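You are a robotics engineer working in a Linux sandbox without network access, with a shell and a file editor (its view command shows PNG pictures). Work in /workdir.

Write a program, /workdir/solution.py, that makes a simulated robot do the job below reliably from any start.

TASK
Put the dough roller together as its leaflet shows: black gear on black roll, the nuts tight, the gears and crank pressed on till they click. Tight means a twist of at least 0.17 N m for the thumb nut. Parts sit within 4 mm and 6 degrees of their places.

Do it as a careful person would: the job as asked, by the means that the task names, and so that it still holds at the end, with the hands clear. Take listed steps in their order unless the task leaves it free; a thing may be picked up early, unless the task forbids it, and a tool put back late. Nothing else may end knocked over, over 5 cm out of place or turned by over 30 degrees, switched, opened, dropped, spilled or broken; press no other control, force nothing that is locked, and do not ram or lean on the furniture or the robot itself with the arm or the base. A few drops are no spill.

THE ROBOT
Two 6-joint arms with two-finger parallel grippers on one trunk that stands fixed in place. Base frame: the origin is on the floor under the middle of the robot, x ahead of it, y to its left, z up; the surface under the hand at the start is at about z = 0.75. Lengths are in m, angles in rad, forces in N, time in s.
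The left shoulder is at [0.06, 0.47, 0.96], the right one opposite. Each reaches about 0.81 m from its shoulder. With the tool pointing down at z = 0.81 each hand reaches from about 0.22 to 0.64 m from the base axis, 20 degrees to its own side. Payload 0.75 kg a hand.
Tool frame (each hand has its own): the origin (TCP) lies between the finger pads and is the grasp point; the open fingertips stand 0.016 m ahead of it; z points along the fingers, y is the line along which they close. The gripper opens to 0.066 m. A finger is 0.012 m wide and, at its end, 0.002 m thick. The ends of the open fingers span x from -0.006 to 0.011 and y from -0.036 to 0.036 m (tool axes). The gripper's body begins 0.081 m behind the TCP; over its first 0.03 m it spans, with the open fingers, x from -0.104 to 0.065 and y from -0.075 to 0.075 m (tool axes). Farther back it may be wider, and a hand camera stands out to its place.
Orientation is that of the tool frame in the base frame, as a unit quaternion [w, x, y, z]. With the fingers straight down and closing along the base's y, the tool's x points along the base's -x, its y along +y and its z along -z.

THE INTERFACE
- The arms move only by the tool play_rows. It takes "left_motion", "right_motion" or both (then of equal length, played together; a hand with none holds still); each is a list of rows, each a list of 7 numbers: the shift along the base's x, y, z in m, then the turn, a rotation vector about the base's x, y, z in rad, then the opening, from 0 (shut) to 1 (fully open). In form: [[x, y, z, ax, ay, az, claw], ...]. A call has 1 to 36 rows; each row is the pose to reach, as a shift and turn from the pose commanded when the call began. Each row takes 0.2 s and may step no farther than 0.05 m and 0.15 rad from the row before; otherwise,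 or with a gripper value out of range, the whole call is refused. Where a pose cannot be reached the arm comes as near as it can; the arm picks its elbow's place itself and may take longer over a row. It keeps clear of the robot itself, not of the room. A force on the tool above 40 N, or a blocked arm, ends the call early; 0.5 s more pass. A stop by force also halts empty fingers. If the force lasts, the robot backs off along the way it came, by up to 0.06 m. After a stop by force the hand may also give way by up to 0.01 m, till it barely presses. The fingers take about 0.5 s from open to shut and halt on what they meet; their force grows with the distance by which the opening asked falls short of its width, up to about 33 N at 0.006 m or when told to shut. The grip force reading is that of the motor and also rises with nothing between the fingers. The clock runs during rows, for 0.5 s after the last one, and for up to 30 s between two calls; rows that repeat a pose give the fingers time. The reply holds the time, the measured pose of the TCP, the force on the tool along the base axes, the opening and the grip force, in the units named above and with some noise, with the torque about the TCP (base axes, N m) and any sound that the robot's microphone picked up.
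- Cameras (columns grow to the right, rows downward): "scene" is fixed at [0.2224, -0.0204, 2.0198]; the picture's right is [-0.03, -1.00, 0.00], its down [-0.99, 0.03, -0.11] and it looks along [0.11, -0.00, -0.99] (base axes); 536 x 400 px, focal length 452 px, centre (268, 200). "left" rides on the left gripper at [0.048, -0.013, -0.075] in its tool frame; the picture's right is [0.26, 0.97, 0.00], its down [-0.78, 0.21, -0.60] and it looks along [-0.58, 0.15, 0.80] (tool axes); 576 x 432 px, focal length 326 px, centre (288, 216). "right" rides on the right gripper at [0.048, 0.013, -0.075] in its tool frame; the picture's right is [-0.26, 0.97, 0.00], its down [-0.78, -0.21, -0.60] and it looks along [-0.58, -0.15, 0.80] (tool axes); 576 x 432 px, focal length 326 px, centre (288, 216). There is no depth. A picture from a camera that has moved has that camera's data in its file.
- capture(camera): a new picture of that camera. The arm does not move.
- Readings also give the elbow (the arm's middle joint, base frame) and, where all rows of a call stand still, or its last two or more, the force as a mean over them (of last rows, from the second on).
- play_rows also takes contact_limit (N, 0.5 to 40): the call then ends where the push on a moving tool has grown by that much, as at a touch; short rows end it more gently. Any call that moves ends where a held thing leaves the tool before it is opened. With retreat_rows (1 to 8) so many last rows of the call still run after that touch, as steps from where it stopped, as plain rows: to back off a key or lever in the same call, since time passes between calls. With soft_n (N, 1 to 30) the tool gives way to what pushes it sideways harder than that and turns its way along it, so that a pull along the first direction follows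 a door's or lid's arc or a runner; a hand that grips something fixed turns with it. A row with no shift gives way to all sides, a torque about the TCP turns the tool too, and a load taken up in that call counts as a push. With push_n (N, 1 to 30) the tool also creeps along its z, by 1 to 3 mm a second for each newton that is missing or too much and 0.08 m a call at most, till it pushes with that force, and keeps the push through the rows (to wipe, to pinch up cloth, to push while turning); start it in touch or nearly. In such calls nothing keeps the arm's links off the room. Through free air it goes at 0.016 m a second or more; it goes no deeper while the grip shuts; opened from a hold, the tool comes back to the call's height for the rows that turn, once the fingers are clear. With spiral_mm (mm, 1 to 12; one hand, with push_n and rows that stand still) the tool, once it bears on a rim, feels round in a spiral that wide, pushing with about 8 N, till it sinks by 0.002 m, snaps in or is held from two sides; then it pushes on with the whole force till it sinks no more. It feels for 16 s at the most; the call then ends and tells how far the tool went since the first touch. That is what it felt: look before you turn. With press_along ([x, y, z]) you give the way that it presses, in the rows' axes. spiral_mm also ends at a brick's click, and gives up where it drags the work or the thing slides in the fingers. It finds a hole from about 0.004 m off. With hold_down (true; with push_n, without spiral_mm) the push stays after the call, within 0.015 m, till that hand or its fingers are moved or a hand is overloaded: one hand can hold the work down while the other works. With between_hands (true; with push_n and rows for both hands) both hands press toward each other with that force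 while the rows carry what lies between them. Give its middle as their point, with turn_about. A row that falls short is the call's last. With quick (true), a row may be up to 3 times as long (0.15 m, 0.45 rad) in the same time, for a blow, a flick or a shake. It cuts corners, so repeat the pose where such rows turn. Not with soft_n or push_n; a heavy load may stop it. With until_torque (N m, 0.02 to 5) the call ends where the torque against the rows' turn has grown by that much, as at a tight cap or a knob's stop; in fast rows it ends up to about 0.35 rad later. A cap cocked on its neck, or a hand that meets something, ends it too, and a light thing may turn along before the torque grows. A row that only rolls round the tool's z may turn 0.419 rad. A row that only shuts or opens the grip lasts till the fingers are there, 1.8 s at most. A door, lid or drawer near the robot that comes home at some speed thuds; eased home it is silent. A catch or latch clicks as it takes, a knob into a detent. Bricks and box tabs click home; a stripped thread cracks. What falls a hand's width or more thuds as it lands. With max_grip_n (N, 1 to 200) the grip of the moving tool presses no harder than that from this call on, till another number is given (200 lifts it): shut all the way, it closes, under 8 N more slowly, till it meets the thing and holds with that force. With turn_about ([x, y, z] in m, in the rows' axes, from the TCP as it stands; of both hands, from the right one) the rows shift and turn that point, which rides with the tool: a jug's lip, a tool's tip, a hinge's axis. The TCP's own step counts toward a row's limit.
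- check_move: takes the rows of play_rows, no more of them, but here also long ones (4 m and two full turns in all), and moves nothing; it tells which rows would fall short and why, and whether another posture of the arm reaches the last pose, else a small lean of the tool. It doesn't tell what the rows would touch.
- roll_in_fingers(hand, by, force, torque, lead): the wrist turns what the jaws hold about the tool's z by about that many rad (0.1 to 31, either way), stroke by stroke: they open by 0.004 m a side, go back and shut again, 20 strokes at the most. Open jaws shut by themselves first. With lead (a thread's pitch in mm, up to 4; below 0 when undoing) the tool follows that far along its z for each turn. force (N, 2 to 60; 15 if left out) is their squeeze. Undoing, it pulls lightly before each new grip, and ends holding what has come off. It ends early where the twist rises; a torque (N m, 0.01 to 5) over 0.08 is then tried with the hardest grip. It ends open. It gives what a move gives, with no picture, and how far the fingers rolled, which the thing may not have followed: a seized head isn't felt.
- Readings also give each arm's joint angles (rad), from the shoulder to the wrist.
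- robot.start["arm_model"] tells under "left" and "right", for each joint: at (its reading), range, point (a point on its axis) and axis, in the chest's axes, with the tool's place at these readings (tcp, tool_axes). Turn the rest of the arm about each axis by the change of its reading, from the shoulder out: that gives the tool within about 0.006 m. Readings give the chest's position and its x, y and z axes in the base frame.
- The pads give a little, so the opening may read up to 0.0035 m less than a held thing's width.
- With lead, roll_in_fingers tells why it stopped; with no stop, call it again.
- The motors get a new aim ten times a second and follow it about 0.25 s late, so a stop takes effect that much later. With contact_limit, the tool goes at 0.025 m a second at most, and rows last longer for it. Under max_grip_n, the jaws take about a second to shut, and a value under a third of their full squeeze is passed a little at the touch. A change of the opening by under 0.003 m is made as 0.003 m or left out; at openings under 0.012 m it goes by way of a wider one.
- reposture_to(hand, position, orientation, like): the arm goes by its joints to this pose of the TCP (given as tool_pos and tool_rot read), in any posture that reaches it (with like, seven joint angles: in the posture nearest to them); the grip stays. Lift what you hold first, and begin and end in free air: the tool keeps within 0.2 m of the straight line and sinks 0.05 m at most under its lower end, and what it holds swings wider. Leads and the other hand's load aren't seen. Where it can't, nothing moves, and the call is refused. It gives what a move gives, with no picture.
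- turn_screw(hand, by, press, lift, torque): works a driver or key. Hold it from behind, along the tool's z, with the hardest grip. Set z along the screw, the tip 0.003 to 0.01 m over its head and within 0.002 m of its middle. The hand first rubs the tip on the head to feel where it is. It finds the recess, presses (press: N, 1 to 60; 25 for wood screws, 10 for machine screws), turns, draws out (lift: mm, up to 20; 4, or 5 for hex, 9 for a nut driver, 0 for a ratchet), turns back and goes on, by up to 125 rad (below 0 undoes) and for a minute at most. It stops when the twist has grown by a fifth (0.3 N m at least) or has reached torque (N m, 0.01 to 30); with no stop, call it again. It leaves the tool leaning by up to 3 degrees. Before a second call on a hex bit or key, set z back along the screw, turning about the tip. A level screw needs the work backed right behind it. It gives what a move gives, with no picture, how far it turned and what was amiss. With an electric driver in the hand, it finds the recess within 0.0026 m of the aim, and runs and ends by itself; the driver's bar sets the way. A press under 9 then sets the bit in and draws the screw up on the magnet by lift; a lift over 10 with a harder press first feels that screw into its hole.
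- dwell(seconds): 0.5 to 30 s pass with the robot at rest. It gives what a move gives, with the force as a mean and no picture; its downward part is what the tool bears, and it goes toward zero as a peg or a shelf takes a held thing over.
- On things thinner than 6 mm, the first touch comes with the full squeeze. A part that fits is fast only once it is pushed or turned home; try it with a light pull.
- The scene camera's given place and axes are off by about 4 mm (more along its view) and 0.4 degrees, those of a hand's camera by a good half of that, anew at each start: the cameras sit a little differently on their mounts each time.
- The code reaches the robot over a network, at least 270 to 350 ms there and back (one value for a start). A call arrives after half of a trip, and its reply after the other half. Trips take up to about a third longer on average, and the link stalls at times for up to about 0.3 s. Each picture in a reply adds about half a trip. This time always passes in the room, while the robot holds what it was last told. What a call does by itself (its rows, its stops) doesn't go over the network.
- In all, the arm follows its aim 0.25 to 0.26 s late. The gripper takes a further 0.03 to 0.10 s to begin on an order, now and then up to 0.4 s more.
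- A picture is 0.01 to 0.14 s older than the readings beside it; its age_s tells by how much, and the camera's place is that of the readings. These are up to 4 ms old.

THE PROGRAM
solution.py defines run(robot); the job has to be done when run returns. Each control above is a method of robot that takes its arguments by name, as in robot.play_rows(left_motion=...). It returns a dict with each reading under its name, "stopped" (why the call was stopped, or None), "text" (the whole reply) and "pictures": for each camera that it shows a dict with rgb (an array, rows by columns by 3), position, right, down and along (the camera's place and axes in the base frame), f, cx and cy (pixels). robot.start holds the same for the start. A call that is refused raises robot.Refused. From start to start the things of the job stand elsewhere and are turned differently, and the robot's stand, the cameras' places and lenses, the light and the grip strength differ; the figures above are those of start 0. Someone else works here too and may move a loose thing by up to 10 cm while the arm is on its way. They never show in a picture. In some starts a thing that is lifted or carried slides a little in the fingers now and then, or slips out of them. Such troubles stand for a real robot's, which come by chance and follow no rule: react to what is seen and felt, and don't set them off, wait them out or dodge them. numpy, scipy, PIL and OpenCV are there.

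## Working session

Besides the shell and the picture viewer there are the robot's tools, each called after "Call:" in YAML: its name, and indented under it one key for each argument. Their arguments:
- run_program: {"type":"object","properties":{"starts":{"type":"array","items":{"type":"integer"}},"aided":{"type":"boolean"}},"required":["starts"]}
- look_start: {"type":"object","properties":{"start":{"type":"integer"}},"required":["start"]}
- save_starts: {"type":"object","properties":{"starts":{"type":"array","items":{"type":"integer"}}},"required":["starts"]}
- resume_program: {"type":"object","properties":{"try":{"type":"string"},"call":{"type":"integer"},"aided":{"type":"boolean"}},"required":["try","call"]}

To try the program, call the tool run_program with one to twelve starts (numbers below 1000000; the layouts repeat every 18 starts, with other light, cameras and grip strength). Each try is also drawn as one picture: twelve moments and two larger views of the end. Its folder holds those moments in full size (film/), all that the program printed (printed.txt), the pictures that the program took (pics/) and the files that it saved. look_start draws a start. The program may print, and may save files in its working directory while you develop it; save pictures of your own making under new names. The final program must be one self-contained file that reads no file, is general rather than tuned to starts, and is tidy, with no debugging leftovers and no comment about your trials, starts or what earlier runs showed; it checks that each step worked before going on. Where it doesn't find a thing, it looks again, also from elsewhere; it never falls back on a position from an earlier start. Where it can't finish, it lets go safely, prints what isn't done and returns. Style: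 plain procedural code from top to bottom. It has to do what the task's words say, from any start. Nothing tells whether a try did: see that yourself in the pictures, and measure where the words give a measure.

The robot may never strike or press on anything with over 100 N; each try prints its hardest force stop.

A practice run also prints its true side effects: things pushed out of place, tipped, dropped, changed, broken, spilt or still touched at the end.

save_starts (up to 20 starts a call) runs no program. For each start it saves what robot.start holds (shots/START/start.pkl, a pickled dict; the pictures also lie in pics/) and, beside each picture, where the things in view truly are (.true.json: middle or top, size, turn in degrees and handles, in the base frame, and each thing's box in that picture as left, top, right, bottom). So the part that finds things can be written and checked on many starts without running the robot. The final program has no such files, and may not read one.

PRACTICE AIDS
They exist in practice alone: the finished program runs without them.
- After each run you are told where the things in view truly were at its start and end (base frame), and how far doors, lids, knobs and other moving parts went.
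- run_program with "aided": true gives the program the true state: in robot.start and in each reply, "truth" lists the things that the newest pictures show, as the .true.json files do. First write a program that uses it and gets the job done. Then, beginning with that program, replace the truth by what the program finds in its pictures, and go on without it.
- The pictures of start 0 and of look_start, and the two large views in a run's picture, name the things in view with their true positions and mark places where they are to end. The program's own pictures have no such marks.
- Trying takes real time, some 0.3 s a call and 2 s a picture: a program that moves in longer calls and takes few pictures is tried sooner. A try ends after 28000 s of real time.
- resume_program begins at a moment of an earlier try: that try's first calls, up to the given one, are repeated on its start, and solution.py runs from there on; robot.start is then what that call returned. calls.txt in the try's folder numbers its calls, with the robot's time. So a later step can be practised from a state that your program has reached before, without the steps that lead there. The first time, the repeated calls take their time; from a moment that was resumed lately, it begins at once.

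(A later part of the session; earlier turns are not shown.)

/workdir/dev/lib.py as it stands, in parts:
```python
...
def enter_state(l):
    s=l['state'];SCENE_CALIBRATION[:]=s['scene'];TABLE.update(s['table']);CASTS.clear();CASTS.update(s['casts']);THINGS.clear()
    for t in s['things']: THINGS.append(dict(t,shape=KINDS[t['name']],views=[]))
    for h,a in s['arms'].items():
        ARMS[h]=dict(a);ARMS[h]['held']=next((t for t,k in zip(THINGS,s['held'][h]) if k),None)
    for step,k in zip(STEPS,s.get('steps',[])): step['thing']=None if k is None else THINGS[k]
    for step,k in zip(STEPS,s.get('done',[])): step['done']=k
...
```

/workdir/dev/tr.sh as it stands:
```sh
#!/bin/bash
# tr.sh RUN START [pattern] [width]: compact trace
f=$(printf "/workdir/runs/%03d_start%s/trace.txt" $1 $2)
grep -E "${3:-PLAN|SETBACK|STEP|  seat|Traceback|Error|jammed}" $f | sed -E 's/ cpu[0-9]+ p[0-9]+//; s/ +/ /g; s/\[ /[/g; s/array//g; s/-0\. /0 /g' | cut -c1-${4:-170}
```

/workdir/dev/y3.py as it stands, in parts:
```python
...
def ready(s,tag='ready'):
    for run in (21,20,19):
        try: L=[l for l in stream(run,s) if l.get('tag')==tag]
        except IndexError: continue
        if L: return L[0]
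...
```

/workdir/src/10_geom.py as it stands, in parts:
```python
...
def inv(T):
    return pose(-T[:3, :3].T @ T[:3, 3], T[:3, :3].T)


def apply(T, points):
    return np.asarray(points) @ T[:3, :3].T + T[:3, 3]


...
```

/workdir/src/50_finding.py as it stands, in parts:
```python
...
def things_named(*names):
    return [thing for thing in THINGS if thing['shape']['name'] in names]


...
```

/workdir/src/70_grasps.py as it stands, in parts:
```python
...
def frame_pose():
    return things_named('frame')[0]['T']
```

```bash
cd /workdir && cat src/55_clearance.py src/65_survey.py
```

```text
# ---------------------------------------------------------------- keeping clear of things

TIP = 0.0166
OPEN = 0.066
# A finger's section at some places along the tool's z: z, x from, x to, y from, y to (y counted from half the opening).
FINGER = np.array([(-81, -21, 21, 3, 24), (-58.1, -21, 21, 3, 24), (-58, -32, 28, 6, 30), (-45, -32, 28, 6, 30),
                   (-30, -20.9, 16.9, 5.4, 24.3), (16.6, -1.7, 8.1, 0, 1.64)]) * MM
BODY = np.array([[(-42, -75, -110), (25, 75, -81)], [(25, -36, -110), (66, 36, -72)], [(-104, -35, -152), (40, 35, -98)],
                 [(-34, -34, -215), (34, 34, -110)]]) * MM


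def hand_points(width):
    """Points on the fingers (the first 48) and on the gripper's body, in tool axes."""
    fingers = [(x, s * (y + width / 2), row[0]) for row in FINGER[::-1] for s in (1, -1) for x in row[1:3] for y in row[3:]]
    shares = np.indices((3, 3, 2)).reshape(3, -1).T / (2, 2, 1)
    return np.vstack([fingers] + [low + shares * (high - low) for low, high in BODY])


def hand_gap(points, width):
    """About how far each point (tool axes) lies from the gripper. The body counts as a little bigger than it is."""
    x, y, z = points[..., 0], np.abs(points[..., 1]) - width / 2, points[..., 2]
    x0, x1, y0, y1 = (np.interp(z, FINGER[:, 0], FINGER[:, k]) for k in range(1, 5))
    gap = np.maximum.reduce([0.93 * (x0 - x), 0.97 * (x - x1), y0 - y, 0.9 * (y - y1), z - TIP, FINGER[0, 0] - z])
    for low, high in BODY:
        gap = np.minimum(gap, np.maximum(low - points, points - high).max(-1) - 0.003)
    return gap


def room_gap(points):
    """How far points lie from the table, the boards, the wall, the leaflet and the robot's own platform."""
    gap = np.minimum.reduce([points[..., 2] - floor_under(points), points[..., 1] - TABLE['right'] - 0.002,
                             np.maximum(points[..., 0] - 0.19, points[..., 2] - 0.845)])
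    for thing in things_named('leaflet'):
        gap = np.minimum(gap, depth_outside(thing['shape'], apply(inv(thing['T']), points).reshape(-1, 3)).reshape(gap.shape) - 0.012)
    return gap


def cloud_of(shape):
    """Points about 3 mm apart on a shape, without the flat top of a board."""
    if 'cloud' not in shape:
        points = np.vstack([shape['edge'], shape['skin']])
        points = points[points[:, 2] > {'rack board': 8.1 * MM, 'gear board': 8.1 * MM, 'frame': 11.6 * MM}.get(shape['name'], -1)]
        shape['cloud'] = points[np.unique(np.floor(points / 0.003), axis=0, return_index=True)[1]]
    return shape['cloud']


def obstacles(*ignored):
    """Points on all things that stand or lie on the table."""
    return np.vstack([np.zeros((1, 3))] + [apply(thing['T'], cloud_of(thing['shape'])) for thing in THINGS if thing['state'] != 'held'
                                           and thing['shape']['name'] != 'leaflet' and all(thing is not other for other in ignored)])


def other_arm(arm):
    return ARMS['left' if arm['hand'] == 'right' else 'right']


def nearby(cloud, points, margin):
    return cloud[np.all((cloud > points.min(0) - margin) & (cloud < points.max(0) + margin), 1)]


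def hand_room(tools, width, cloud, enough=0.03):
    """The least gap between the gripper and the things round it, at each tool pose. The fingertips may come closest."""
    placed = hand_points(width) @ np.swapaxes(tools[:, :3, :3], 1, 2) + tools[:, None, :3, 3]
    gaps = (room_gap(placed) + np.r_[[0.003] * 8, [0] * 40, [-0.004] * 72]).min(1)
    for k in range(len(tools) if len(cloud) else 0):
        gaps[k] = min(gaps[k], hand_gap(apply(inv(tools[k]), nearby(cloud, placed[k], enough)), width).min(initial=enough))
    return gaps


def arm_room(arm, qs, alone=False):
    """The least gap between the arm's links and the room or the robot itself, at each posture."""
    balls, radii = arm_balls(arm, qs + joint_error(arm, qs))
    gaps = (room_gap(balls[:, 3:14]) - radii[3:14]).min(1)
    own = np.maximum(norm(balls[:, 13:, :2] - arm['shoulder'][:2]) - 0.11, balls[:, 13:, 2] - 1.02) - radii[13:]
    gaps = np.minimum(gaps, own.min(1))
    if not alone:
        other = other_arm(arm)
        theirs = arm_balls(other, other['q'] + joint_error(other, other['q']))[0]
        gaps = np.minimum(gaps, (norm(balls[:, :, None] - theirs) - radii - radii[:, None]).min((1, 2)))
    return gaps


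def clearance(arm, qs, width, cloud):
    """The least gap at each posture between the arm, with what it holds, and all else. A load has to stay over the table."""
    qs, load = np.reshape(qs, (-1, 6)), other_arm(arm)['held']
    tools = tool_pose(arm, qs)
    if load:
        cloud = np.vstack([cloud, apply(load['T'], cloud_of(load['shape']))])
    gaps = np.minimum(hand_room(tools, width, cloud), arm_room(arm, qs))
    if arm['held']:
        shape = arm['held']['shape']
        for k, T in enumerate(tools @ arm['held']['in hand']):
            corners = apply(T, shape['corners'])
            gaps[k] = min(gaps[k], room_gap(corners).min(), apply(T, shape['middle'])[0] - TABLE['near'] + 0.01,
                          depth_outside(shape, apply(inv(T), nearby(cloud, corners, 0.03)[::3])).min(initial=0.03))
    return gaps


def joint_line(a, b, step=0.06):
    return a + np.linspace(0, 1, int(np.abs((b - a) * (1, 1, 1, 0.6, 0.6, 0.4)).max() / step) + 2)[:, None] * (b - a)


def route(arm, goal, width):
    """Corners of a way through free air, by joints, from where the arm is to the goal; None if there is none."""
    cloud, start = obstacles(), arm['q']
    ends = clearance(arm, [start, goal], width, cloud) - 0.002

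    def is_free(a, b):
        qs = joint_line(a, b)
        needed = np.minimum(0.022, np.min(ends + 0.04 * norm((qs[:, None] - [start, goal])[..., :5]), 1))
        return all(np.all(clearance(arm, qs[k::4], width, cloud) > needed[k::4]) for k in (2, 0, 1, 3) if k < len(qs))
    if is_free(start, goal):
        return [goal]
    rng = np.random.default_rng(0)
    raised = np.array([0, -1, 0.3, 0, 0.3, 0])
    for amount in (0.15, 0.3, 0.5):
        for corners in ([(start + goal) / 2 + amount * raised], [start + amount * raised, goal + amount * raised]):
            corners = list(np.clip(corners, LOW + 0.15, HIGH - 0.08)) + [goal]
            if all(is_free(a, b) for a, b in zip([start] + corners, corners)):
                return corners
    trees = [[start]], [[goal]]
    for attempt in range(150):
        mine, theirs = trees[attempt % 2], trees[1 - attempt % 2]
        branch = mine[rng.integers(len(mine))]
        corner = np.clip(branch[-1] + rng.uniform(0, 0.4) * raised + rng.normal(0, rng.uniform(0.05, 0.5), 6), LOW + 0.15, HIGH - 0.08)
        if is_free(branch[-1], corner):
            mine.append(branch + [corner])
            for other in sorted(theirs, key=lambda b: norm(b[-1] - corner))[:2]:
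                if is_free(corner, other[-1]):
                    way = mine[-1] + other[::-1]
                    return (way[::-1] if attempt % 2 else way)[1:]
    return None


# ---------------------------------------------------------------- looking round

RNG = np.random.default_rng(1)
SIGHTINGS = []
SPOT_IN_PICTURE = unit([0, -0.25, 1])


def viewpoints(arm, targets, distances, steepness, margin, tries=600, lowest=0):
    """Random postures in which the hand's camera looks at one of the targets from free air."""
    azimuth, elevation = RNG.uniform(0, 2 * np.pi, tries), np.radians(RNG.uniform(*steepness, tries))
    R = turns(2, azimuth) @ turns(1, np.pi / 2 + elevation) @ turns(2, RNG.uniform(0, 2 * np.pi, tries))
    eyes = np.reshape(targets, (-1, 3))[RNG.integers(np.size(targets) // 3, size=tries)] - R[:, :, 2] * RNG.uniform(*distances, (tries, 1))
    tools = poses(eyes, R @ upright_turn(SPOT_IN_PICTURE)) @ inv(arm['mount'])
    qs = postures(arm, tools[(tools[:, 2, :] @ np.c_[hand_points(OPEN), np.ones(120)].T).min(1) > lowest]).reshape(-1, 6)
    qs = qs[(np.abs(qs[:, 4]) > 0.3) & (np.abs(qs[:, 3]) < 1.9) & (qs[:, 2] > 0.45)][:tries // 4]
    return qs[clearance(arm, qs, OPEN, obstacles()[::4]) > margin] if len(qs) else qs


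def joint_distance(qs, q):
    return norm((qs - q) * (2, 2, 1.5, 1, 1.5, 0.6))


def visit(arm, qs):
    """Takes a picture from each posture that can be reached, the nearest first."""
    views, qs = [], list(qs)
    park(other_arm(arm))
    while qs:
        try:
            travel(arm, qs.pop(int(joint_distance(np.array(qs), arm['q']).argmin())))
            views.append(look(arm['hand']))
        except Setback:
            pass
    return views


def sharpness_over(view, cells):
    rays = view['T'][:3, 3] - cells
    return in_sight(view, cells) * np.minimum(0.36 / norm(rays), 1) ** 2 * unit(rays)[:, 2] ** 2


def sweep(arm, cells, wanted, count):
    """Pictures that between them show these cells of the table; wanted tells how much each cell still needs."""
    park(other_arm(arm))
    qs = viewpoints(arm, cells, (0.3, 0.42), (55, 90), 0.025, 1500, 0.93)
    if not len(qs):
        return []
    covers = np.array([sharpness_over(dict(arm['sample view'], T=T), cells) for T in tool_pose(arm, qs) @ arm['mount']])
    chosen = []
    for _ in range(count):
        best = np.argmax(covers @ wanted)
        chosen.append(qs[best])
        wanted *= 1 - 0.75 * covers[best]
        covers[joint_distance(qs, qs[best]) < 0.6] = 0
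    return visit(arm, chosen)


def table_cells():
    cells = MAP[::8, ::8].reshape(-1, 3).astype(float)
    return cells[on_table(cells, 0) & (cells[:, 0] < TABLE['near'] + 0.53) & (cells[:, 1] < TABLE['right'] + 1.13)]


def survey():
    """Finds the frame and what stands round it, calibrates both arms on them and returns pictures of the whole table."""
    for arm in ARMS.values():
        reposture(arm, resting_aim(arm, arm['q']) - (0, 0.15, 0, 0, 0, 0))
        reposture(arm, resting_aim(arm, parking_posture(arm)))
    scene = look('scene')
    TABLE.update(right=-0.75)
    frame = find_landmark(scene, 'frame', clues([scene], KINDS['frame'], 1, (), 0.07)[0], 0.06, 36)
    for name, offset, reach in (('rack board', (0, 0.29, 0), 0.11), ('gear board', (0, -0.35, 0), 0.11), ('leaflet', (0.29, -0.04, 0), 0.12)):
        find_landmark(scene, name, frame['T'][:3, 3] + offset, reach, 26)
    TABLE.update(right=-0.56)
    views = [scene]
    sightings = sightings_of(frame, views, fit(views, frame['shape'], frame['T'], belief(LYING_FLAT), (3, 2), doubt=3))
    for arm in ARMS.values():
        qs = viewpoints(arm, middle_of(frame), (0.27, 0.36), (42, 90), 0.028, 2000, 0.96)
        chosen = [qs[joint_distance(qs, arm['q']).argmin()]]
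        while len(chosen) < 6:
            chosen.append(qs[np.min([joint_distance(qs, q) for q in chosen], 0).argmax()])
        seen = visit(arm, chosen)
        find_mount(arm, seen)
        arm['sample view'] = dict(seen[0], image=None, joints=dict(seen[0]['joints']))
        sightings += [sighting for view in seen for sighting in sight_frame(frame, view)]
        views += seen
    calibrate(sightings, views)
    find_table(views)
    cells = table_cells()
    wanted = np.prod([1 - 0.5 * sharpness_over(view, cells) for view in views], 0)
    for arm, count in ((ARMS['right'], 7), (ARMS['left'], 4)):
        views += sweep(arm, cells, wanted, count)
    for reaches in ((8, 6, 4, 3, 2), (3, 2)):
        sightings = []
        for thing in things_named('frame', 'rack board', 'gear board'):
            sightings += sightings_of(thing, views, fit(views, thing['shape'], thing['T'], belief(LYING_FLAT), reaches, all_but(thing), 3))
        calibrate(sightings, views)
    find_table(views)
    SIGHTINGS.extend(sightings)
    return views


def look_round(centre=None, radius=0.0):
    """New pictures of the whole table, or of what lies within a radius of a spot."""
    cells = table_cells()
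    cells = cells if centre is None else cells[norm(cells - centre) < radius]
    wanted, views = np.ones(len(cells)), []
    for arm in ARMS.values() if centre is None else [nearer_arm(centre)]:
        arm['claw'] = 1.0
        views += sweep(arm, cells, wanted, 6 if centre is None else 4) if len(cells) else []
    return views


PARTS = {'cover': 1, 'guard': 1, 'block': 2, 'bar': 2, 'idler roll': 1, 'drive roll': 1, 'black gear': 1, 'white gear': 1, 'crank': 1,
         'nut': 4, 'tray': 1, 'chute': 1}


def take_stock(views, least):
    """Adds the parts that the views show to the known things. Returns the names of those still missing."""
    for name, count in PARTS.items():
        missing = count - len(things_named(name))
        for found in find(views, name, missing) if missing else ():
            note('stock', name, round(found['quality'], 2), truth_error(KINDS[name], found['T']))  #dev
            if found['quality'] > least:
                THINGS.append(dict(shape=KINDS[name], T=settled(KINDS[name], found['T']), state='loose', views=[]))
    return [name for name, count in PARTS.items() if len(things_named(name)) < count]


def nearer_arm(spot):
    return min(ARMS.values(), key=lambda arm: norm(spot - arm['shoulder']))


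def close_views(arm, points, count, others, taken=()):
    """Pictures of some points from near by, each from another side than the pictures already taken."""
    spot = points.mean(0)
    radius = norm(points - spot).max()
    park(other_arm(arm))
    arm['claw'] = 1.0
    for farther in (0, 0.06, 0.12):
        qs = viewpoints(arm, spot, (0.11 + 0.8 * radius + farther, 0.16 + 1.6 * radius + farther), (32, 82), 0.016, 1600)
        if len(qs) > 12:
            break
    qs = qs[np.argsort(joint_distance(qs, arm['q']))[:50]]
    cameras = tool_pose(arm, qs) @ arm['mount']
    rays = cameras[:, :3, 3] - spot
    merits = np.array([unblocked(dict(arm['sample view'], T=T), points, others).mean() ** 2 for T in cameras]) / norm(rays)
    merits *= (0.5 + unit(rays)[:, 2]) / (1 + 0.15 * joint_distance(qs, arm['q']))
    sides, chosen = [unit(view['T'][:3, 3] - spot) for view in taken], []
    while len(chosen) < min(count, len(qs)):
        k = np.argmax(merits * np.prod([np.minimum(norm(unit(rays) - side) / 0.7, 1) for side in sides], 0))
        chosen.append(qs[k])
        sides.append(unit(rays[k]))
    return visit(arm, chosen)


def marks_of(thing):
    return apply(thing['T'], thing['shape']['edge'][evenly(np.arange(len(thing['shape']['edge'])), 24)])


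def inspect(thing):
    """Looks closely at a loose part to learn how it lies. If it is no longer there, it is searched for."""
    shape, others = thing['shape'], all_but(thing)
    for attempt in range(4):
        arm, views = nearer_arm(middle_of(thing)), []
        for count in (2, 1):
            views += close_views(arm, marks_of(thing), count, others, views)
            found = examine(views, shape, middle_of(thing), 0.008 + 0.3 * shape['radius'], others, [thing['T']])
            note('inspect', shape['name'], round(found['quality'], 2), found['quality'] and truth_error(shape, found['T']))  #dev
            found['quality'] and snap('inspect', found['views'], shape, found['seen'])  #dev
            if not 0.25 < found['quality'] < 0.6:
                break
        if found['quality'] > 0.45 - 0.03 * attempt:
            thing.update(T=settled(shape, found['T']), views=found['views'])
            return
        search(thing, look_round(middle_of(thing), 0.14) if attempt == 0 else look_round())
    raise Setback(f"the {shape['name']} is not to be found")


def search(thing, views):
    """Looks for a part that is no longer where it was."""
    for found in find(views, thing['shape']['name'], 1, all_but(thing)):
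        note('search', thing['shape']['name'], round(found['quality'], 2), truth_error(thing['shape'], found['T']))  #dev
        if found['quality'] > 0.3:
            thing['T'] = settled(thing['shape'], found['T'])
            thing.pop('way', None)
```

```bash
cd /workdir && cat src/20_parts.py && cat dev/y3.py && cat dev/w12.py && cat dev/full.py && cat dev/hooks.py
```

```text
# ---------------------------------------------------------------- what the things look like
# All parts are drawn in the frame's axes: x along the rolls toward the gears, y toward the idler roll, z up.

TABLE_Z = 0.75
BOARD_Z = 0.758
KINDS = {}
TABLE = dict(near=0.2, right=-0.56, depth=0.8, length=1.2)


def define(name, solids, colours, spacing, holes=(), rests=(EZ,), tilts=(), yaw_step=10, round_about=None, twofold=False):
    """rests: which way is up when the thing lies still; tilts: by how many degrees it may lean from there."""
    KINDS[name] = dict(make_shape(solids, spacing, holes, colours), name=name, rests=unit(rests), tilts=tilts,
                       yaw_step=yaw_step, round_about=round_about, twofold=twofold, probes={},
                       tint=colours if isinstance(colours, str) else colours[0])


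def define_frame():
    teal = [box(-125, 125, -75, 75, 0.5, 11.5), box(116.2, 119.3, -30, 30, 12, 18),
            prism(0, [(-35, 12), (35, 12), (35, 19), (32.4, 26), (-32.4, 26), (-35, 19)], 86.7, 111)]
    teal += mirrored([box(62.2, 78, -55, 55, 12, 66), box(49, 52.6, -50, 50, 12, 16)], 0)
    teal += mirrored([box(-40, 40, 63.4, 67, 12, 15), box(-108, -78, 34, 39, 12, 24)], 1)
    teal += mirrored([prism(0, [(30.2, 66), (55, 66), (55, 92), (31.9, 92), (30.2, 90.3)], 62.2, 78),
                      box(56, 62.2, 40.2, 52.1, 56.4, 86), box(49.3, 56, 43.7, 48.5, 56.4, 60.5),
                      prism(0, [(40.2, 56.4), (43.7, 56.4), (43.7, 85), (41.7, 88), (40.2, 88)], 49.3, 56),
                      prism(0, [(52.1, 56.4), (48.5, 56.4), (48.5, 85), (50.6, 88), (52.1, 88)], 49.3, 56)], 0, 1)
    studs = mirrored([rod(2, 3, 92, 113.7, (70.1, 44.1), sides=12)], 0, 1)
    define('frame', teal + studs, ['teal'] * len(teal) + ['steel'] * 4, 3.5, yaw_step=4)


def define_parts():
    def ring(inset):
        return np.array([(1, -1), (1, 1), (-1, 1), (-1, -1)]) * (47 - inset, 62 - inset)
    walls = [prism(2, np.vstack([ring(3.8)[[k - 1, k]], ring(4.6)[[k, k - 1]]]), 1, 17, np.vstack([ring(0.8)[[k - 1, k]], ring(1.6)[[k, k - 1]]]))
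             for k in range(4)]
    rims = mirrored([rod(0, 1, -45, 45, (61, 17), sides=12)], 1) + mirrored([rod(1, 1, -60, 60, (46, 17), sides=12)], 0)
    define('tray', [prism(2, ring(3.8), 0, 1)] + walls + rims, 'steel', 3, tilts=(8, 16), yaw_step=6, twofold=True)

    lugs = [prism(0, [(-10.1, 13), (10.1, 13), (10.1, 24.7), (8.8, 26), (-8.8, 26), (-10.1, 24.7)], -11.5, 11.5)]
    lugs += mirrored([prism(0, [(21, 13), (29.6, 13), (29.6, 26), (22.3, 26), (21, 24.7)], -11.5, 11.5)], 1)
    define('block', [box(-11.5, 11.5, -29.6, 29.6, 0, 13)] + lugs + mirrored([box(8.6, 11.5, 29.6, 35, 0, 26)], 0, 1),
           'yellow', 1.5, rests=(EZ, EX, -EZ), tilts=(13, 26), twofold=True)

    for name, colour, end in (('drive roll', 'steel', 137.5), ('idler roll', 'black', 109.5)):
        define(name, [rod(0, 15, -56, 56), rod(0, 5, -81.7, end - 1.3), rod(0, 7.3, 84.5, 87), rod(0, 5, end - 1.3, end, end_radius=3.7),
                      rod(0, 5, -81.7, -83, end_radius=3.7)], [colour] + ['steel'] * 4, 2.5, tilts=(8,), yaw_step=4, round_about=EX)

    define('bar', [box(-8, 8, -55, 55, 0, 8), box(-6, 6, -20, 20, 8, 20)], 'teal', 1.5, rests=(EZ, EX, -EZ), tilts=(10, 20),
           holes=[(2, 3.5, z, (0, y), facing) for y in (-44.1, 44.1) for z, facing in ((0, -1), (8, 1))], yaw_step=7.5, twofold=True)

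    define('nut', [rod(2, 11.9, 5, 17, sides=8), rod(2, 8, 0, 5)], 'black', 1, holes=[(2, 3.3, 17, (0, 0), 1), (2, 3.3, 0, (0, 0), -1)],
           rests=(EZ, EX, -EZ), tilts=(20, 40), yaw_step=15, round_about=EZ)

    for colour, radius in (('white', 17.45), ('black', 17.2)):
        define(colour + ' gear', [rod(0, radius, 0, 12), rod(0, radius - 6.95, 12, 24.2)], colour, 1.2, rests=(EZ, EX, -EX), tilts=(20,),
               holes=[(0, 5.2, 24.2, (0, 0), 1), (0, 5.2, 0, (0, 0), -1)], round_about=EX)

    cover = [box(-15.7, 15.7, -39, 39, 94, 96.5), box(-9, 11, -5.7, 5.7, 96.5, 113), box(13.2, 15.7, -36.5, -23.3, 0, 94),
             box(13.2, 15.7, -8.2, 36.5, 0, 94), box(13.2, 15.7, -23.3, -8.2, 79.5, 94)]
    define('cover', cover + mirrored([box(-15.7, 15.7, 36.5, 39, 0, 94)], 1), 'red', 2.5, rests=(EZ, EX, -EX, EY, -EY), tilts=(12,))

    define('crank', [rod(0, 9.6, 10.5, 54, (0, -52)), rod(0, 9.9, 0, 20.5), box(5, 9.5, -7, 7, -58, 0)], ['black', 'steel', 'steel'], 1.5,
           holes=[(0, 5.2, 20.5, (0, 0), 1), (0, 5.2, 0, (0, 0), -1)], rests=(EY, -EY), tilts=(12, 24))

    plate = [box(-55, 55, -1.9, 1.9, 0, 28.6)]
    define('guard', plate + [box(-50, 50, -1.9, 1.9, 28.6, 52), box(-50, 50, -1.9, 26, 52, 56)], 'yellow', 2.5,
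           rests=((0, -52, 24), EY, -EZ, EZ), tilts=(12, 24))

    slope = [(-25.2, 42.7), (31.3, 72.2)]
    rails = mirrored([prism(0, slope + [(31.3, 86.4), (-25.2, 56.9)], 50.2, 52.7)], 0)
    define('chute', plate + [box(-50, 50, -1.8, 1.8, 28.6, 56.5), prism(0, slope + [(31.3, 75.2), (-25.2, 45.7)], -50.2, 50.2)] + rails,
           'steel', 2.5, rests=((0, -72.2, 29.5), (0, 42.7, 23.4), (0, 29.5, -56.5), EZ), tilts=(12, 24))


def define_surroundings():
    racks = [box(x - 9, x + 9, y0, y1, 8, 31.6) for x in (-46.3, 45.7) for y0, y1 in ((10.7, 32.7), (37.7, 117.7), (122.7, 145.2))]
    racks += [box(x - 5.1, x + 5.1, y0, y1, 8, top) for x in (-97.2, 44.5) for y0, y1, top in
              ((-144.3, -131.5, 33.6), (-131.5, -119.7, 23.5), (-119.7, -69.5, 33.6), (-69.5, -57.7, 23.5), (-57.7, -44.9, 33.6))]
    define('rack board', [box(-118.6, 118.6, -159, 159, 0, 8)] + racks, 'wood', 4, yaw_step=2)
    cradles = [box(x, x + 12, y, y + 4, 8, 20) for x in (69, 129) for y in (-27, 13)]
    define('gear board', [box(-169.2, 169.2, -164.1, 164.1, 0, 8)] + cradles, 'wood', 5, yaw_step=2)
    define('leaflet', [prism(0, [(0, 0), (175, 0), (151, 264.5)], -211.7, 211.7)], 'white', 8, yaw_step=2)


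def define_fingers():
    def section(x0, x1, y0, y1):
        return [(x0, y0), (x1, y0), (x1, y1), (x0, y1)]
    tip, waist, root = section(-1.7, 8.1, 0, 1.64), section(-20.9, 16.9, 5.4, 24.3), section(-32, 28, 6, 30)
    define('finger', [prism(2, waist, -30, 16.6, tip), prism(2, root, -58, -30, waist)], 'black', 1.5)


define_frame()
define_parts()
define_surroundings()
define_fingers()
exec(open('dev/lib.py').read());LOUD[0]=0
def ready(s,tag='ready'):
    for run in (21,20,19):
        try: L=[l for l in stream(run,s) if l.get('tag')==tag]
        except IndexError: continue
        if L: return L[0]
if __name__=='__main__':
  ims=[]
  for s in range(18):
    l=ready(s,'surveyed');enter_state(l);out=f'{s:2d}'
    for nm in ('guard','chute'):
        for t in things_named(nm):
            c=middle_of(t);r=c-ARMS['left']['shoulder'];x=t['T'][:3,0]
            out+=f" | {nm} {(c*1000).round()} d {norm(r[:2]):.2f} up {t['T'][2,:3].round(1)} x-to-radial {np.degrees(np.arccos(abs(unit(r[:2])@unit(x[:2])))):.0f}"
    print(out)
    im=np.full((300,420,3),255,np.uint8);f=lambda p:np.c_[(0.72-p[:,1])*300,(1.02-p[:,0])*330].astype(int)
    for t in THINGS:
        col={'guard':(0,160,255),'chute':(255,0,0),'frame':(120,120,0),'nut':(0,0,0),'block':(0,200,200),'cover':(0,0,255)}.get(t['shape']['name'],(150,150,150))
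        P=f(apply(t['T'],t['shape']['corners']));cv2.polylines(im,[cv2.convexHull(P)],True,col,1)
        if 'board' in t['shape']['name']:
            for so in t['shape']['solids'][1:]: cv2.polylines(im,[cv2.convexHull(f(apply(t['T'],so.reshape(-1,3))))],True,col,1)
    for a in ARMS.values():
        for r in (0.555,0.7): cv2.polylines(im,[f(a['shoulder'][:2]+circle(r,sides=90))],True,(200,230,200),1)
    cv2.line(im,*[tuple(int(v) for v in p) for p in f(np.array([[TABLE['near'],TABLE['right']],[TABLE['near'],TABLE['right']+1.2]]))],(0,0,0))
    cv2.putText(im,str(s),(5,20),0,0.6,(0,0,0),2);ims.append(im[20:290])
  cv2.imwrite('pics/m.png',np.vstack([np.hstack((ims+[ims[0]*0]*2)[k:k+4]) for k in range(0,20,4)]))
exec(open('dev/lib.py').read());LOUD[0]=0
def at(run,s,c): 
    L=[l for l in stream(run,s) if 'state' in l and l.get('call',1e9)<=c];p=[l for l in L if 'pic' in l]
    S={}
    for h in ('left','right'):
        l=[l for l in p if l['cam']==h][2];v=view_at(l);S[h]=dict(v,image=None)
    enter_state(L[-1] if c<1e8 else stream(run,s)[-1])
    for h in S: ARMS[h]['sample view']=S[h]
def why(arm,thing):
    points=marks_of(thing);spot=points.mean(0);radius=norm(points-spot).max()
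    a=viewpoints(arm,spot,(0.11+0.8*radius,0.16+1.6*radius),(32,82),-1,1600)
    c=clearance(arm,a,OPEN,obstacles()[::4]) if len(a) else np.zeros(0)
    ok=a[c>0.016]
    print(thing['shape']['name'],arm['hand'],spot,'reachable',len(a),'clear',len(ok),'routes',[route(arm,q,OPEN) is not None for q in ok[:3]],'own clearance',clearance(arm,arm['q'],OPEN,obstacles())*1000)
if __name__=='__main__':
  for s,name in ((0,'nut'),(8,'nut'),(6,'crank')):
    at(19,s,1e9);t=min([t for t in things_named(name) if t['state']=='loose'],key=lambda t:norm(middle_of(t)-(0.28,0,0.76)))
    print(s,[a['q'] for a in ARMS.values()])
    for arm in ARMS.values(): why(arm,t)
  for s,c in ((4,199),(4,780),(5,454),(6,201),(6,879)):
    at(19,s,c);arm=[a for a in ARMS.values() if a['held']][0];why(other_arm(arm),arm['held'])
def experiment(robot):
    if 'BLOB' not in globals(): get_ready()
    for name in dict.fromkeys(step['name'] for step in STEPS):
        steps = [step for step in STEPS if step['name'] == name]
        if not keep_trying(lambda: work_on([step for step in steps if not step['done']]), lambda: all(step['done'] for step in steps) or NOW['clock'] > 6500, 4 + 3 * len(steps)):
            note('GIVEN UP', name)
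            if name in ('block', 'idler roll', 'drive roll', 'bar') or any(arm['held'] for arm in ARMS.values()): break
    for arm in ARMS.values(): park(arm)
    print('not done', [step['name'] for step in STEPS if not step['done']], round(NOW['clock']))


# ======== dev hooks
import pickle, time, traceback, sys
np.set_printoptions(precision=2, suppress=True, linewidth=170)
LOGF = open('log.pkl', 'wb'); TR = open('trace.txt', 'w', buffering=1); NOW = dict(clock=0, calls=0, pics=0, read=None, truth=None)
def note(*a): print(f"[{NOW['calls']} {NOW['clock']:.0f}s cpu{time.process_time():.0f} p{NOW['pics']}]", *a, file=TR)
def keep(**d): pickle.dump(d, LOGF); LOGF.flush()
def state():
    return dict(arms={h: {k: v for k, v in a.items() if k not in ('held', 'sample view')} for h, a in ARMS.items()}, scene=SCENE_CALIBRATION.copy(), table=dict(TABLE), casts=dict(CASTS),
                things=[dict({k: v for k, v in t.items() if k not in ('shape', 'views', 'taken from')}, name=t['shape']['name']) for t in THINGS], held={h: [t is a['held'] for t in THINGS] for h, a in ARMS.items()},
                steps=[next((k for k, t in enumerate(THINGS) if t is step['thing']), None) for step in STEPS], done=[step['done'] for step in STEPS])
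class Spy:
    def __init__(s, r): s.r = r; s.Refused = r.Refused; s.start = r.start; NOW['read'] = r.start
    def __getattr__(s, name):
        def f(**kw):
            NOW['calls'] += 1
            try: r = getattr(s.r, name)(**kw)
            except s.Refused as e: NOW['calls'] -= 1; note('REFUSED', name, e, kw.get('like'), ARMS[kw['hand']]['q'] if 'hand' in kw else ''); raise
            if r.get('truth'): NOW['truth'] = r['truth']
            if name == 'capture':
                p = dict(r['pictures'][kw['camera']]); p['rgb'] = cv2.imencode('.png', p['rgb'])[1]
                keep(cam=kw['camera'], pic=p, read={k: v for k, v in NOW['read'].items() if k not in ('pictures', 'arm_model', 'truth')}, truth=r.get('truth'), state=state(), call=NOW['calls'], where=[f.name for f in traceback.extract_stack()[-7:-1]])
                NOW['pics'] += 1
            else:
                NOW['read'] = r; NOW['clock'] = r['clock']
                extra = [l for l in r['text'].split('\n') if not l.startswith(('left_', 'right_', 'clock', 'chest', 'left joints allow', 'right joints allow', 'stops so far')) and l.strip()]
                if r['stopped'] or extra or name not in ('play_rows', 'reposture_to'): note(name, r['stopped'], ' | '.join(extra)[:400])
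                NOW['extra'] = extra
            return r
        return f
def begin(robot):
    LINK['robot'] = r = Spy(robot)
    if 'BLOB' in globals():
        import base64, zlib
        s = pickle.loads(zlib.decompress(base64.b64decode(BLOB))); NOW['calls'] = s['call']; s = s['state']
        start = r.dwell(seconds=0.5); set_up_arms(dict(start, pictures={h: r.capture(camera=h)['pictures'][h] for h in ('left', 'right')}))
        SCENE_CALIBRATION[:] = s['scene']; TABLE.update(s['table']); CASTS.update(s['casts'])
        for t in s['things']: THINGS.append(dict(t, shape=KINDS[t['name']], views=[]))
        for h, a in ARMS.items():
            a.update(s['arms'][h]); a['aim'] = None
            a['held'] = next((t for t, k in zip(THINGS, s['held'][h]) if k), None)
        take_readings(start)
        for h, a in ARMS.items():
            w = a['width']; a['width'] = OPEN; a['sample view'] = dict(look(h), image=None); a['width'] = w
        for step, k in zip(STEPS, s.get('steps', [])): step['thing'] = None if k is None else THINGS[k]
        for step, k in zip(STEPS, s.get('done', [])): step['done'] = k
    else: set_up_arms(robot.start)
def run(robot):
    begin(robot)
    try: experiment(robot)
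    except BaseException: note(traceback.format_exc()); print('EXC', traceback.format_exc().split('\n')[-2][:150])
    keep(cam='state', state=state())
NAMES={'frame':'roller frame','tray':'flour catcher','guard':'finger guard','chute':'feed chute','block':'bearing block','bar':'clamp bar','cover':'gear cover','nut':'thumb nut','white gear':'white roll gear','black gear':'black roll gear','drive roll':'drive roll','idler roll':'idler roll','crank':'crank'}
TRUTH = {}; SNAPS = []
def truth_of(name, c):
    tt = [t for t in (NOW['truth'] or []) if NAMES[name] in t['name']]
    return min(tt, key=lambda t: norm(c - t['centre'])) if tt else None
def truth_error(shape, T):
    c = apply(T, shape['middle']); t = truth_of(shape['name'], c)
    return f"at {np.round(c * 1000)} up {T[2, :3]}" + (f" err {np.round((c - t['centre']) * 1000)} tilt {t.get('tilt')}" if t else '')
def truth_seat(step):
    f = truth_of('frame', np.zeros(3)); c = apply(frame_pose() @ step['T'], KINDS[step['name']]['middle']); t = truth_of(step['name'], c)
    if not (f and t): return None
    F = pose(np.array(f['centre']) * (1, 1, 0) + 0.75 * EZ, frame_pose()[:3, :3])
    return np.round((apply(inv(F), t['centre']) - apply(step['T'], KINDS[step['name']]['middle'])) * 1000, 1), t.get('tilt'), t.get('turn')
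def snap(tag, views, shape, seen, others=()):
    for view, T in zip(views, seen):
        im = (255 * (np.clip((view['image'] / 15.) ** 2 - 8, 0, 255) / 255) ** 0.8).astype(np.uint8)
        idx = edges_in_view(view, shape, T, others)[0]
        keep(cam='snap', tag=tag + ' ' + shape['name'], call=NOW['calls'], jpg=cv2.imencode('.jpg', im, [cv2.IMWRITE_JPEG_QUALITY, 88])[1], uv=project(view, apply(T, shape['edge'][idx]))[0].astype(np.float32))
def pic(tag, hand):
    v = look(hand); im = (255 * (np.clip((v['image'] / 15.) ** 2 - 8, 0, 255) / 255) ** 0.8).astype(np.uint8)
    keep(cam='snap', tag=tag, call=NOW['calls'], jpg=cv2.imencode('.jpg', im, [cv2.IMWRITE_JPEG_QUALITY, 88])[1], uv=np.zeros((0, 2))); return v
def in_frame(arm): return apply(inv(frame_pose()), tool_of(arm)[:3, 3]) * 1000
def felt(arm): r = NOW['read']; h = arm['hand']; return f"F {r[h + '_contact_force']} T {r[h + '_torque']} w {r[h + '_gripper_width']} g {r[h + '_grasp_force']}"
def truths(name): return [(np.round(np.array(t['centre']) * 1000, 1), {k: v for k, v in t.items() if k not in ('centre', 'name', 'size', 'box', 'boxes', 'top')}) for t in NOW['truth'] or [] if NAMES[name] in t['name']]
FORCE_SECOND = []
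def where(arm, T, way):
    P = tool_of(arm) @ arm['held']['in hand']; d = difference(inv(frame_pose()) @ P, inv(frame_pose()) @ T) * 1000
    return '(%.1f %.1f %.1f)' % tuple(d[:3])
```

View /workdir/pics/m.png

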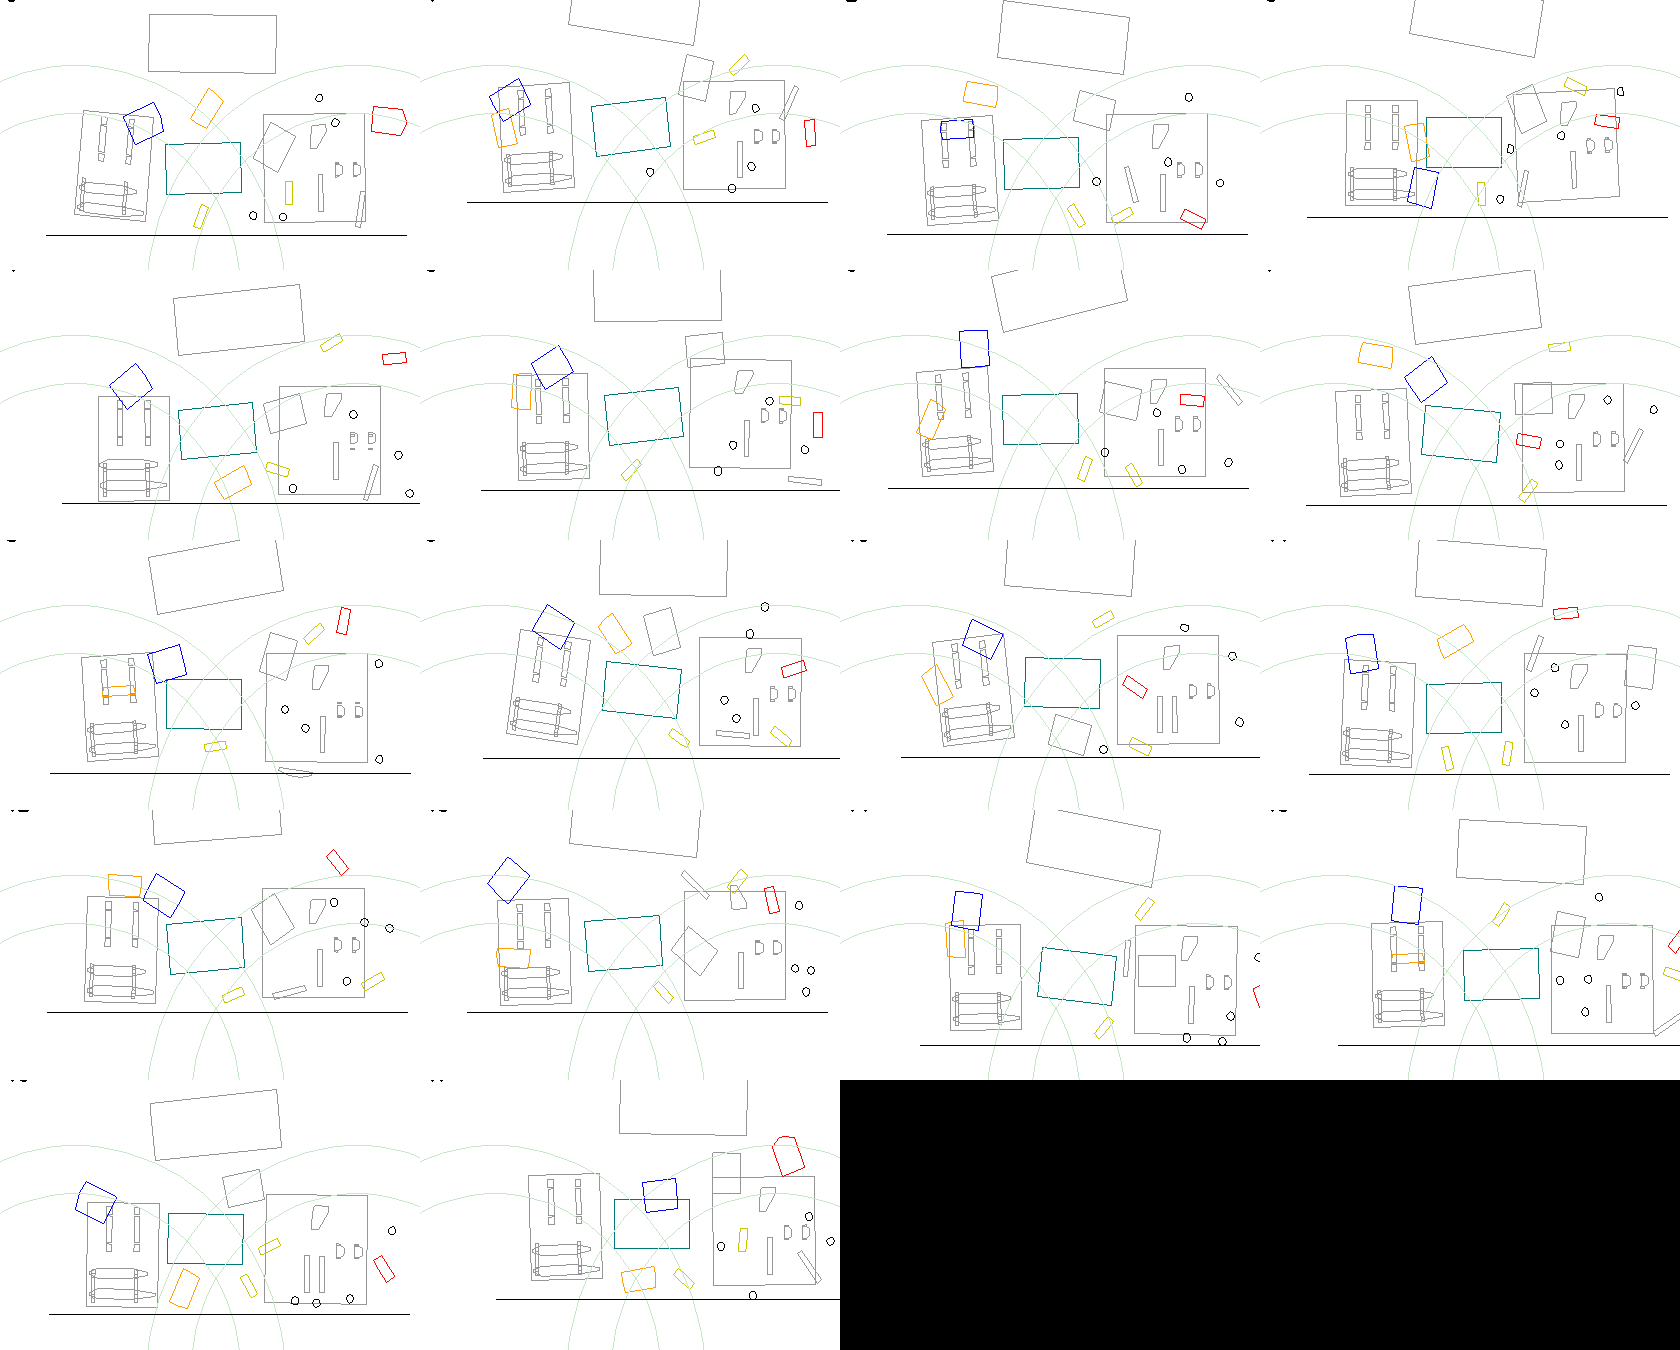

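```bash
cd /workdir && cat src/10_geom.py | grep -A4 -E "^def (nudged|difference|shifted|lever|circle|upright_turn|turns|turn|poses|pose|belief)\b" | head -90; grep -A12 -E "^def (settled|lies_flat|floor_under|on_table|aligned|mismatch)\b" src/50_finding.py | head -110; cat dev/ed.py; cat dev/sn.py
```

```text
def turn(vector):
    return cv2.Rodrigues(np.array(vector, float))[0]


def turn_vector(R):
--
def pose(p=(0, 0, 0), R=np.eye(3)):
    T = np.eye(4)
    T[:3, :3], T[:3, 3] = R, p
    return T

--
def shifted(T, shift):
    return pose(T[:3, 3] + shift, T[:3, :3])


def nudged(T, step, about=None):
    """T shifted by step[:3] and turned by step[3:] (base axes) about a point, by default its origin."""
    about = T[:3, 3] if about is None else about
    R = turn(step[3:])
    return pose(about + step[:3] + R @ (T[:3, 3] - about), R @ T[:3, :3])
--
def difference(A, B):
    """The step that nudges B into A."""
    return np.r_[A[:3, 3] - B[:3, 3], turn_vector(A[:3, :3] @ B[:3, :3].T)]


--
def circle(radius, centre=(0, 0), sides=24):
    a = (np.arange(sides) + 0.5) * 2 * np.pi / sides
    return np.c_[np.cos(a), np.sin(a)] * radius * (1 + (np.pi / sides) ** 2 / 3) + centre


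def floor_under(points):
    """The height of the table, a board or the frame's base under each point."""
    height = np.full(np.shape(points)[:-1], TABLE_Z)
    for thing in things_named('rack board', 'gear board', 'frame'):
        corner = thing['shape']['solids'][0].max((0, 1))
        height[np.all(np.abs(apply(inv(thing['T']), points)[..., :2]) < corner[:2], -1)] = TABLE_Z + corner[2]
    return height


def upright_turn(up):
    """The turn that brings this direction of a shape upward."""
    axis = np.cross(up, EZ)
    return turn(unit(axis + 1e-9 * EX) * np.arctan2(norm(axis), up @ EZ))
--
def lies_flat(shape, T):
    along = None if shape['round_about'] is None else T[2, :3] @ shape['round_about']
    return np.max(shape['rests'] @ T[2, :3]) > 0.99999 or (along is not None and abs(along) < 0.002)


def settled(shape, T):
    """The pose put right by what is known of lying things: they touch what they lie on, and mostly lie flat."""
    rest = shape['rests'][np.argmax(shape['rests'] @ T[2, :3])]
    if shape['round_about'] is not None and abs(T[2, :3] @ shape['round_about']) < 0.7:
        rest = unit(T[2, :3] * (1 - shape['round_about']))
    points = np.vstack([shape['corners'], shape['edge']])
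    if rest @ T[2, :3] > np.cos(0.09) and np.ptp(floor_under(apply(T, points))) == 0:
        T = nudged(T, np.r_[0, 0, 0, np.cross(T[:3, :3] @ rest, EZ)], apply(T, shape['middle']))
    points = apply(T, points)
    height = (points[:, 2] - floor_under(points)).min()
    return shifted(T, -height * EZ) if -0.005 < height < 0.003 else T


--
def on_table(points, margin):
    x, y = points[..., 0] - TABLE['near'], points[..., 1] - TABLE['right']
    return (x > margin) & (x < TABLE['depth'] - margin) & (y > margin) & (y < TABLE['length'] - margin)


def best_views(views, spot, radius, count):
    """The views that show a spot best, each from another side than the ones before it."""
    around = spot + radius * np.c_[circle(0.8, sides=8), np.full(8, 0.2)]
    rays = [view['T'][:3, 3] - spot for view in views]
    merits = np.array([unblocked(view, around, things_named('frame', 'leaflet', 'cover')).mean() ** 2 * view['f'] / norm(ray) * unit(ray)[2]
                       for view, ray in zip(views, rays)])
    chosen = []
    while len(chosen) < count and merits.max(initial=0) > 20:
def sub(f,a,b,n=1):
    p='/workdir/'+(f if '/' in f else [x for x in __import__('glob').glob('src/'+f+'_*.py',root_dir='/workdir')][0]);s=open(p).read()
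    assert s.count(a)>=1,('missing',f,a[:60]);assert n==0 or s.count(a)==n,('count',s.count(a),f,a[:60])
    open(p,'w').write(s.replace(a,b))
def fn(f,name,new):
    import re
    p='/workdir/'+(f if '/' in f else [x for x in __import__('glob').glob('src/'+f+'_*.py',root_dir='/workdir')][0]);s=open(p).read()
    m=re.search(r'^def '+name+r'\(.*?\n(?=\n\n\S|\Z)',s,re.S|re.M);assert m,name
    open(p,'w').write(s[:m.start()]+(new.strip('\n')+'\n' if new.strip() else '')+s[m.end()+(0 if new.strip() else 2):])
# sn.py RUN START [tag-substring|call range a-b] [zoom] : shows snaps with overlay, cropped round the overlay
import sys,glob,pickle,numpy as np,cv2
sys.path.insert(0,'/workdir/dev');from lg import grid
def stream(run,start):
    f=open(glob.glob(f'/workdir/runs/{int(run):03d}_start{start}/log.pkl')[0],'rb');L=[]
    while True:
        try:L.append(pickle.load(f))
        except Exception:return L
if __name__=='__main__':
    L=stream(*sys.argv[1:3]);sel=sys.argv[3].split(',');W=int(sys.argv[4]) if len(sys.argv)>4 else 380;ims=[];lab=[]
    def ok(l):
        r=[s for s in sel if s[0].isdigit()];t=[s for s in sel if not s[0].isdigit()]
        return (not r or any(int(s.split('-')[0])<=l['call']<=int(s.split('-')[-1]) for s in r)) and (not t or any(s in l['tag'] for s in t))
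    for l in L:
        if l['cam']=='snap' and ok(l):
            im=cv2.imdecode(l['jpg'],1);uv=l['uv']
            if len(uv):c=(uv.min(0)+uv.max(0))/2;s=np.clip(np.ptp(uv,axis=0).max()*1.3,130,576)
            else:c=np.array([288,216]);s=576
            k=W/s;o=c-np.array([s,s*.8])/2
            im=cv2.warpAffine(im,np.array([[k,0,-o[0]*k],[0,k,-o[1]*k]]),(W,int(W*.8)),flags=cv2.INTER_CUBIC)
            for p in (uv-o)*k:cv2.circle(im,tuple(int(x) for x in np.round(p*16)),11,(255,0,255),-1,cv2.LINE_AA,4)
            ims.append(im);lab.append(f"{l['call']} {l['tag']}")
    print(len(ims));grid(ims[:16],cols=max(1,1540//W),labels=lab)
```

```bash
cd /workdir && dev/tr.sh 21 17 'inspect|SETBACK|DRAG|PLAN' 170 | head -12; dev/tr.sh 21 13 'inspect block|SETBACK|DRAG|PLAN block' 170 | head -20
```

```text
[67 214s] inspect guard 0.79 at [355. -9. 751.] up [0.01 -0.89 0.45] err [-1. 3. -1.] tilt 64
[93 281s] inspect block 0.66 at [357. -159. 762.] up [0 0.01 1. ] err [0. 2. -1.] tilt 0
[113 322s] inspect chute 0.68 at [617. -81. 771.] up [0. -0.85 0.52] err [-1. 4. -0.] tilt 60
[113 322s] SETBACK no way to take hold of the chute
[117 335s] inspect chute 0.72 at [617. -81. 771.] up [0.01 -0.85 0.52] err [-1. 4. -0.] tilt 60
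[117 335s] SETBACK no way to take hold of the chute
[121 348s] inspect chute 0.74 at [617. -81. 771.] up [0.01 -0.85 0.53] err [-1. 4. -0.] tilt 60
[121 348s] SETBACK no way to take hold of the chute
[125 362s] inspect chute 0.75 at [617. -81. 771.] up [0. -0.85 0.53] err [-1. 4. -0.] tilt 60
[125 362s] SETBACK no way to take hold of the chute
[129 375s] inspect chute 0.77 at [617. -81. 771.] up [0. -0.85 0.53] err [-1. 4. -0.] tilt 60
[129 375s] SETBACK no way to take hold of the chute
[71 215s] inspect block 0.66 at [407. -90. 762.] up [0 0. 1.] err [-3. 0 -1.] tilt 0
[243 584s] inspect block 0.71 at [452. -431. 770.] up [0. 0 1.] err [-3. -1. -1.] tilt 0
[243 584s] PLAN block -0.0 right [0. 0. 18.] [0. 0 -1.] [0. 0. -1.] [70.1 0. ]
[285 667s] inspect block 0.67 at [744. -337. 765.] up [0.4 0.01 0.92] err [-2. 0 -1.] tilt 24
[285 667s] PLAN block inf
[285 667s] DRAG block 0 [42.86 -55.85 0. ] [0.69 -0.24 -0.68] [13.11 -31.42 30.26]
[296 712s] inspect block 0.1 at [790. -369. 764.] up [0.98 -0.08 -0.2 ] err [43. -33. -2.] tilt 22
[309 741s] inspect block 0.72 at [745. -337. 766.] up [0.38 0. 0.93] err [-2. -1. -0.] tilt 22
[309 741s] PLAN block inf
[309 741s] DRAG block -14 [5.25 39.88 0. ] [0.81 -0.21 -0.54] [13.69 4.91 30.36]
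[321 788s] inspect block 0.13 at [759. -333. 765.] up [0.03 -0.01 -1. ] err [12. 3. -1.] tilt 22
[333 817s] inspect block 0.71 at [745. -337. 765.] up [0.38 0. 0.93] err [-2. -1. -1.] tilt 22
[333 817s] PLAN block inf
[333 817s] DRAG block -5 [24.49 -31.92 0. ] [0.71 -0.05 -0.71] [13.67 -33.11 24.07]
[345 862s] inspect block 0.22 at [748. -343. 770.] up [0.35 0.15 -0.93] err [0. -7. 4.] tilt 22
[358 898s] inspect block 0.66 at [746. -336. 764.] up [0.38 0. 0.93] err [-2. 0 -2.] tilt 22
[358 898s] PLAN block inf
[358 898s] DRAG block 11 [5.25 39.88 0. ] [0.63 0. -0.78] [13.43 0.22 5.45]
[370 941s] inspect block 0.7 at [763. -311. 762.] up [-0.01 0 1. ] err [-2. 0 -1.] tilt 0
[370 941s] PLAN block inf
```

```bash
cd /workdir && cat > dev/y4.py <<'EOF'
exec(open('dev/y3.py').read().split("if __name__")[0])
l=ready(17,'surveyed');enter_state(l)
c=things_named('chute')[0];F=frame_pose()
P=apply(inv(F)@c['T'],c['shape']['corners'])*1000
print(P.min(0),P.max(0)); print((inv(F)@c['T'])[:3]); print(F[:3,3])
EOF
python3 dev/y4.py; python3 dev/sn.py 21 17 113-113,inspect 500
```

```text
[-30.32  36.32   0.24] [ 86.34 138.04  53.61]
[[-0.99  0.05  0.09  0.02]
 [-0.1  -0.52 -0.85  0.13]
 [ 0.01 -0.85  0.52  0.  ]]
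[ 0.52 -0.05  0.75]
2
```

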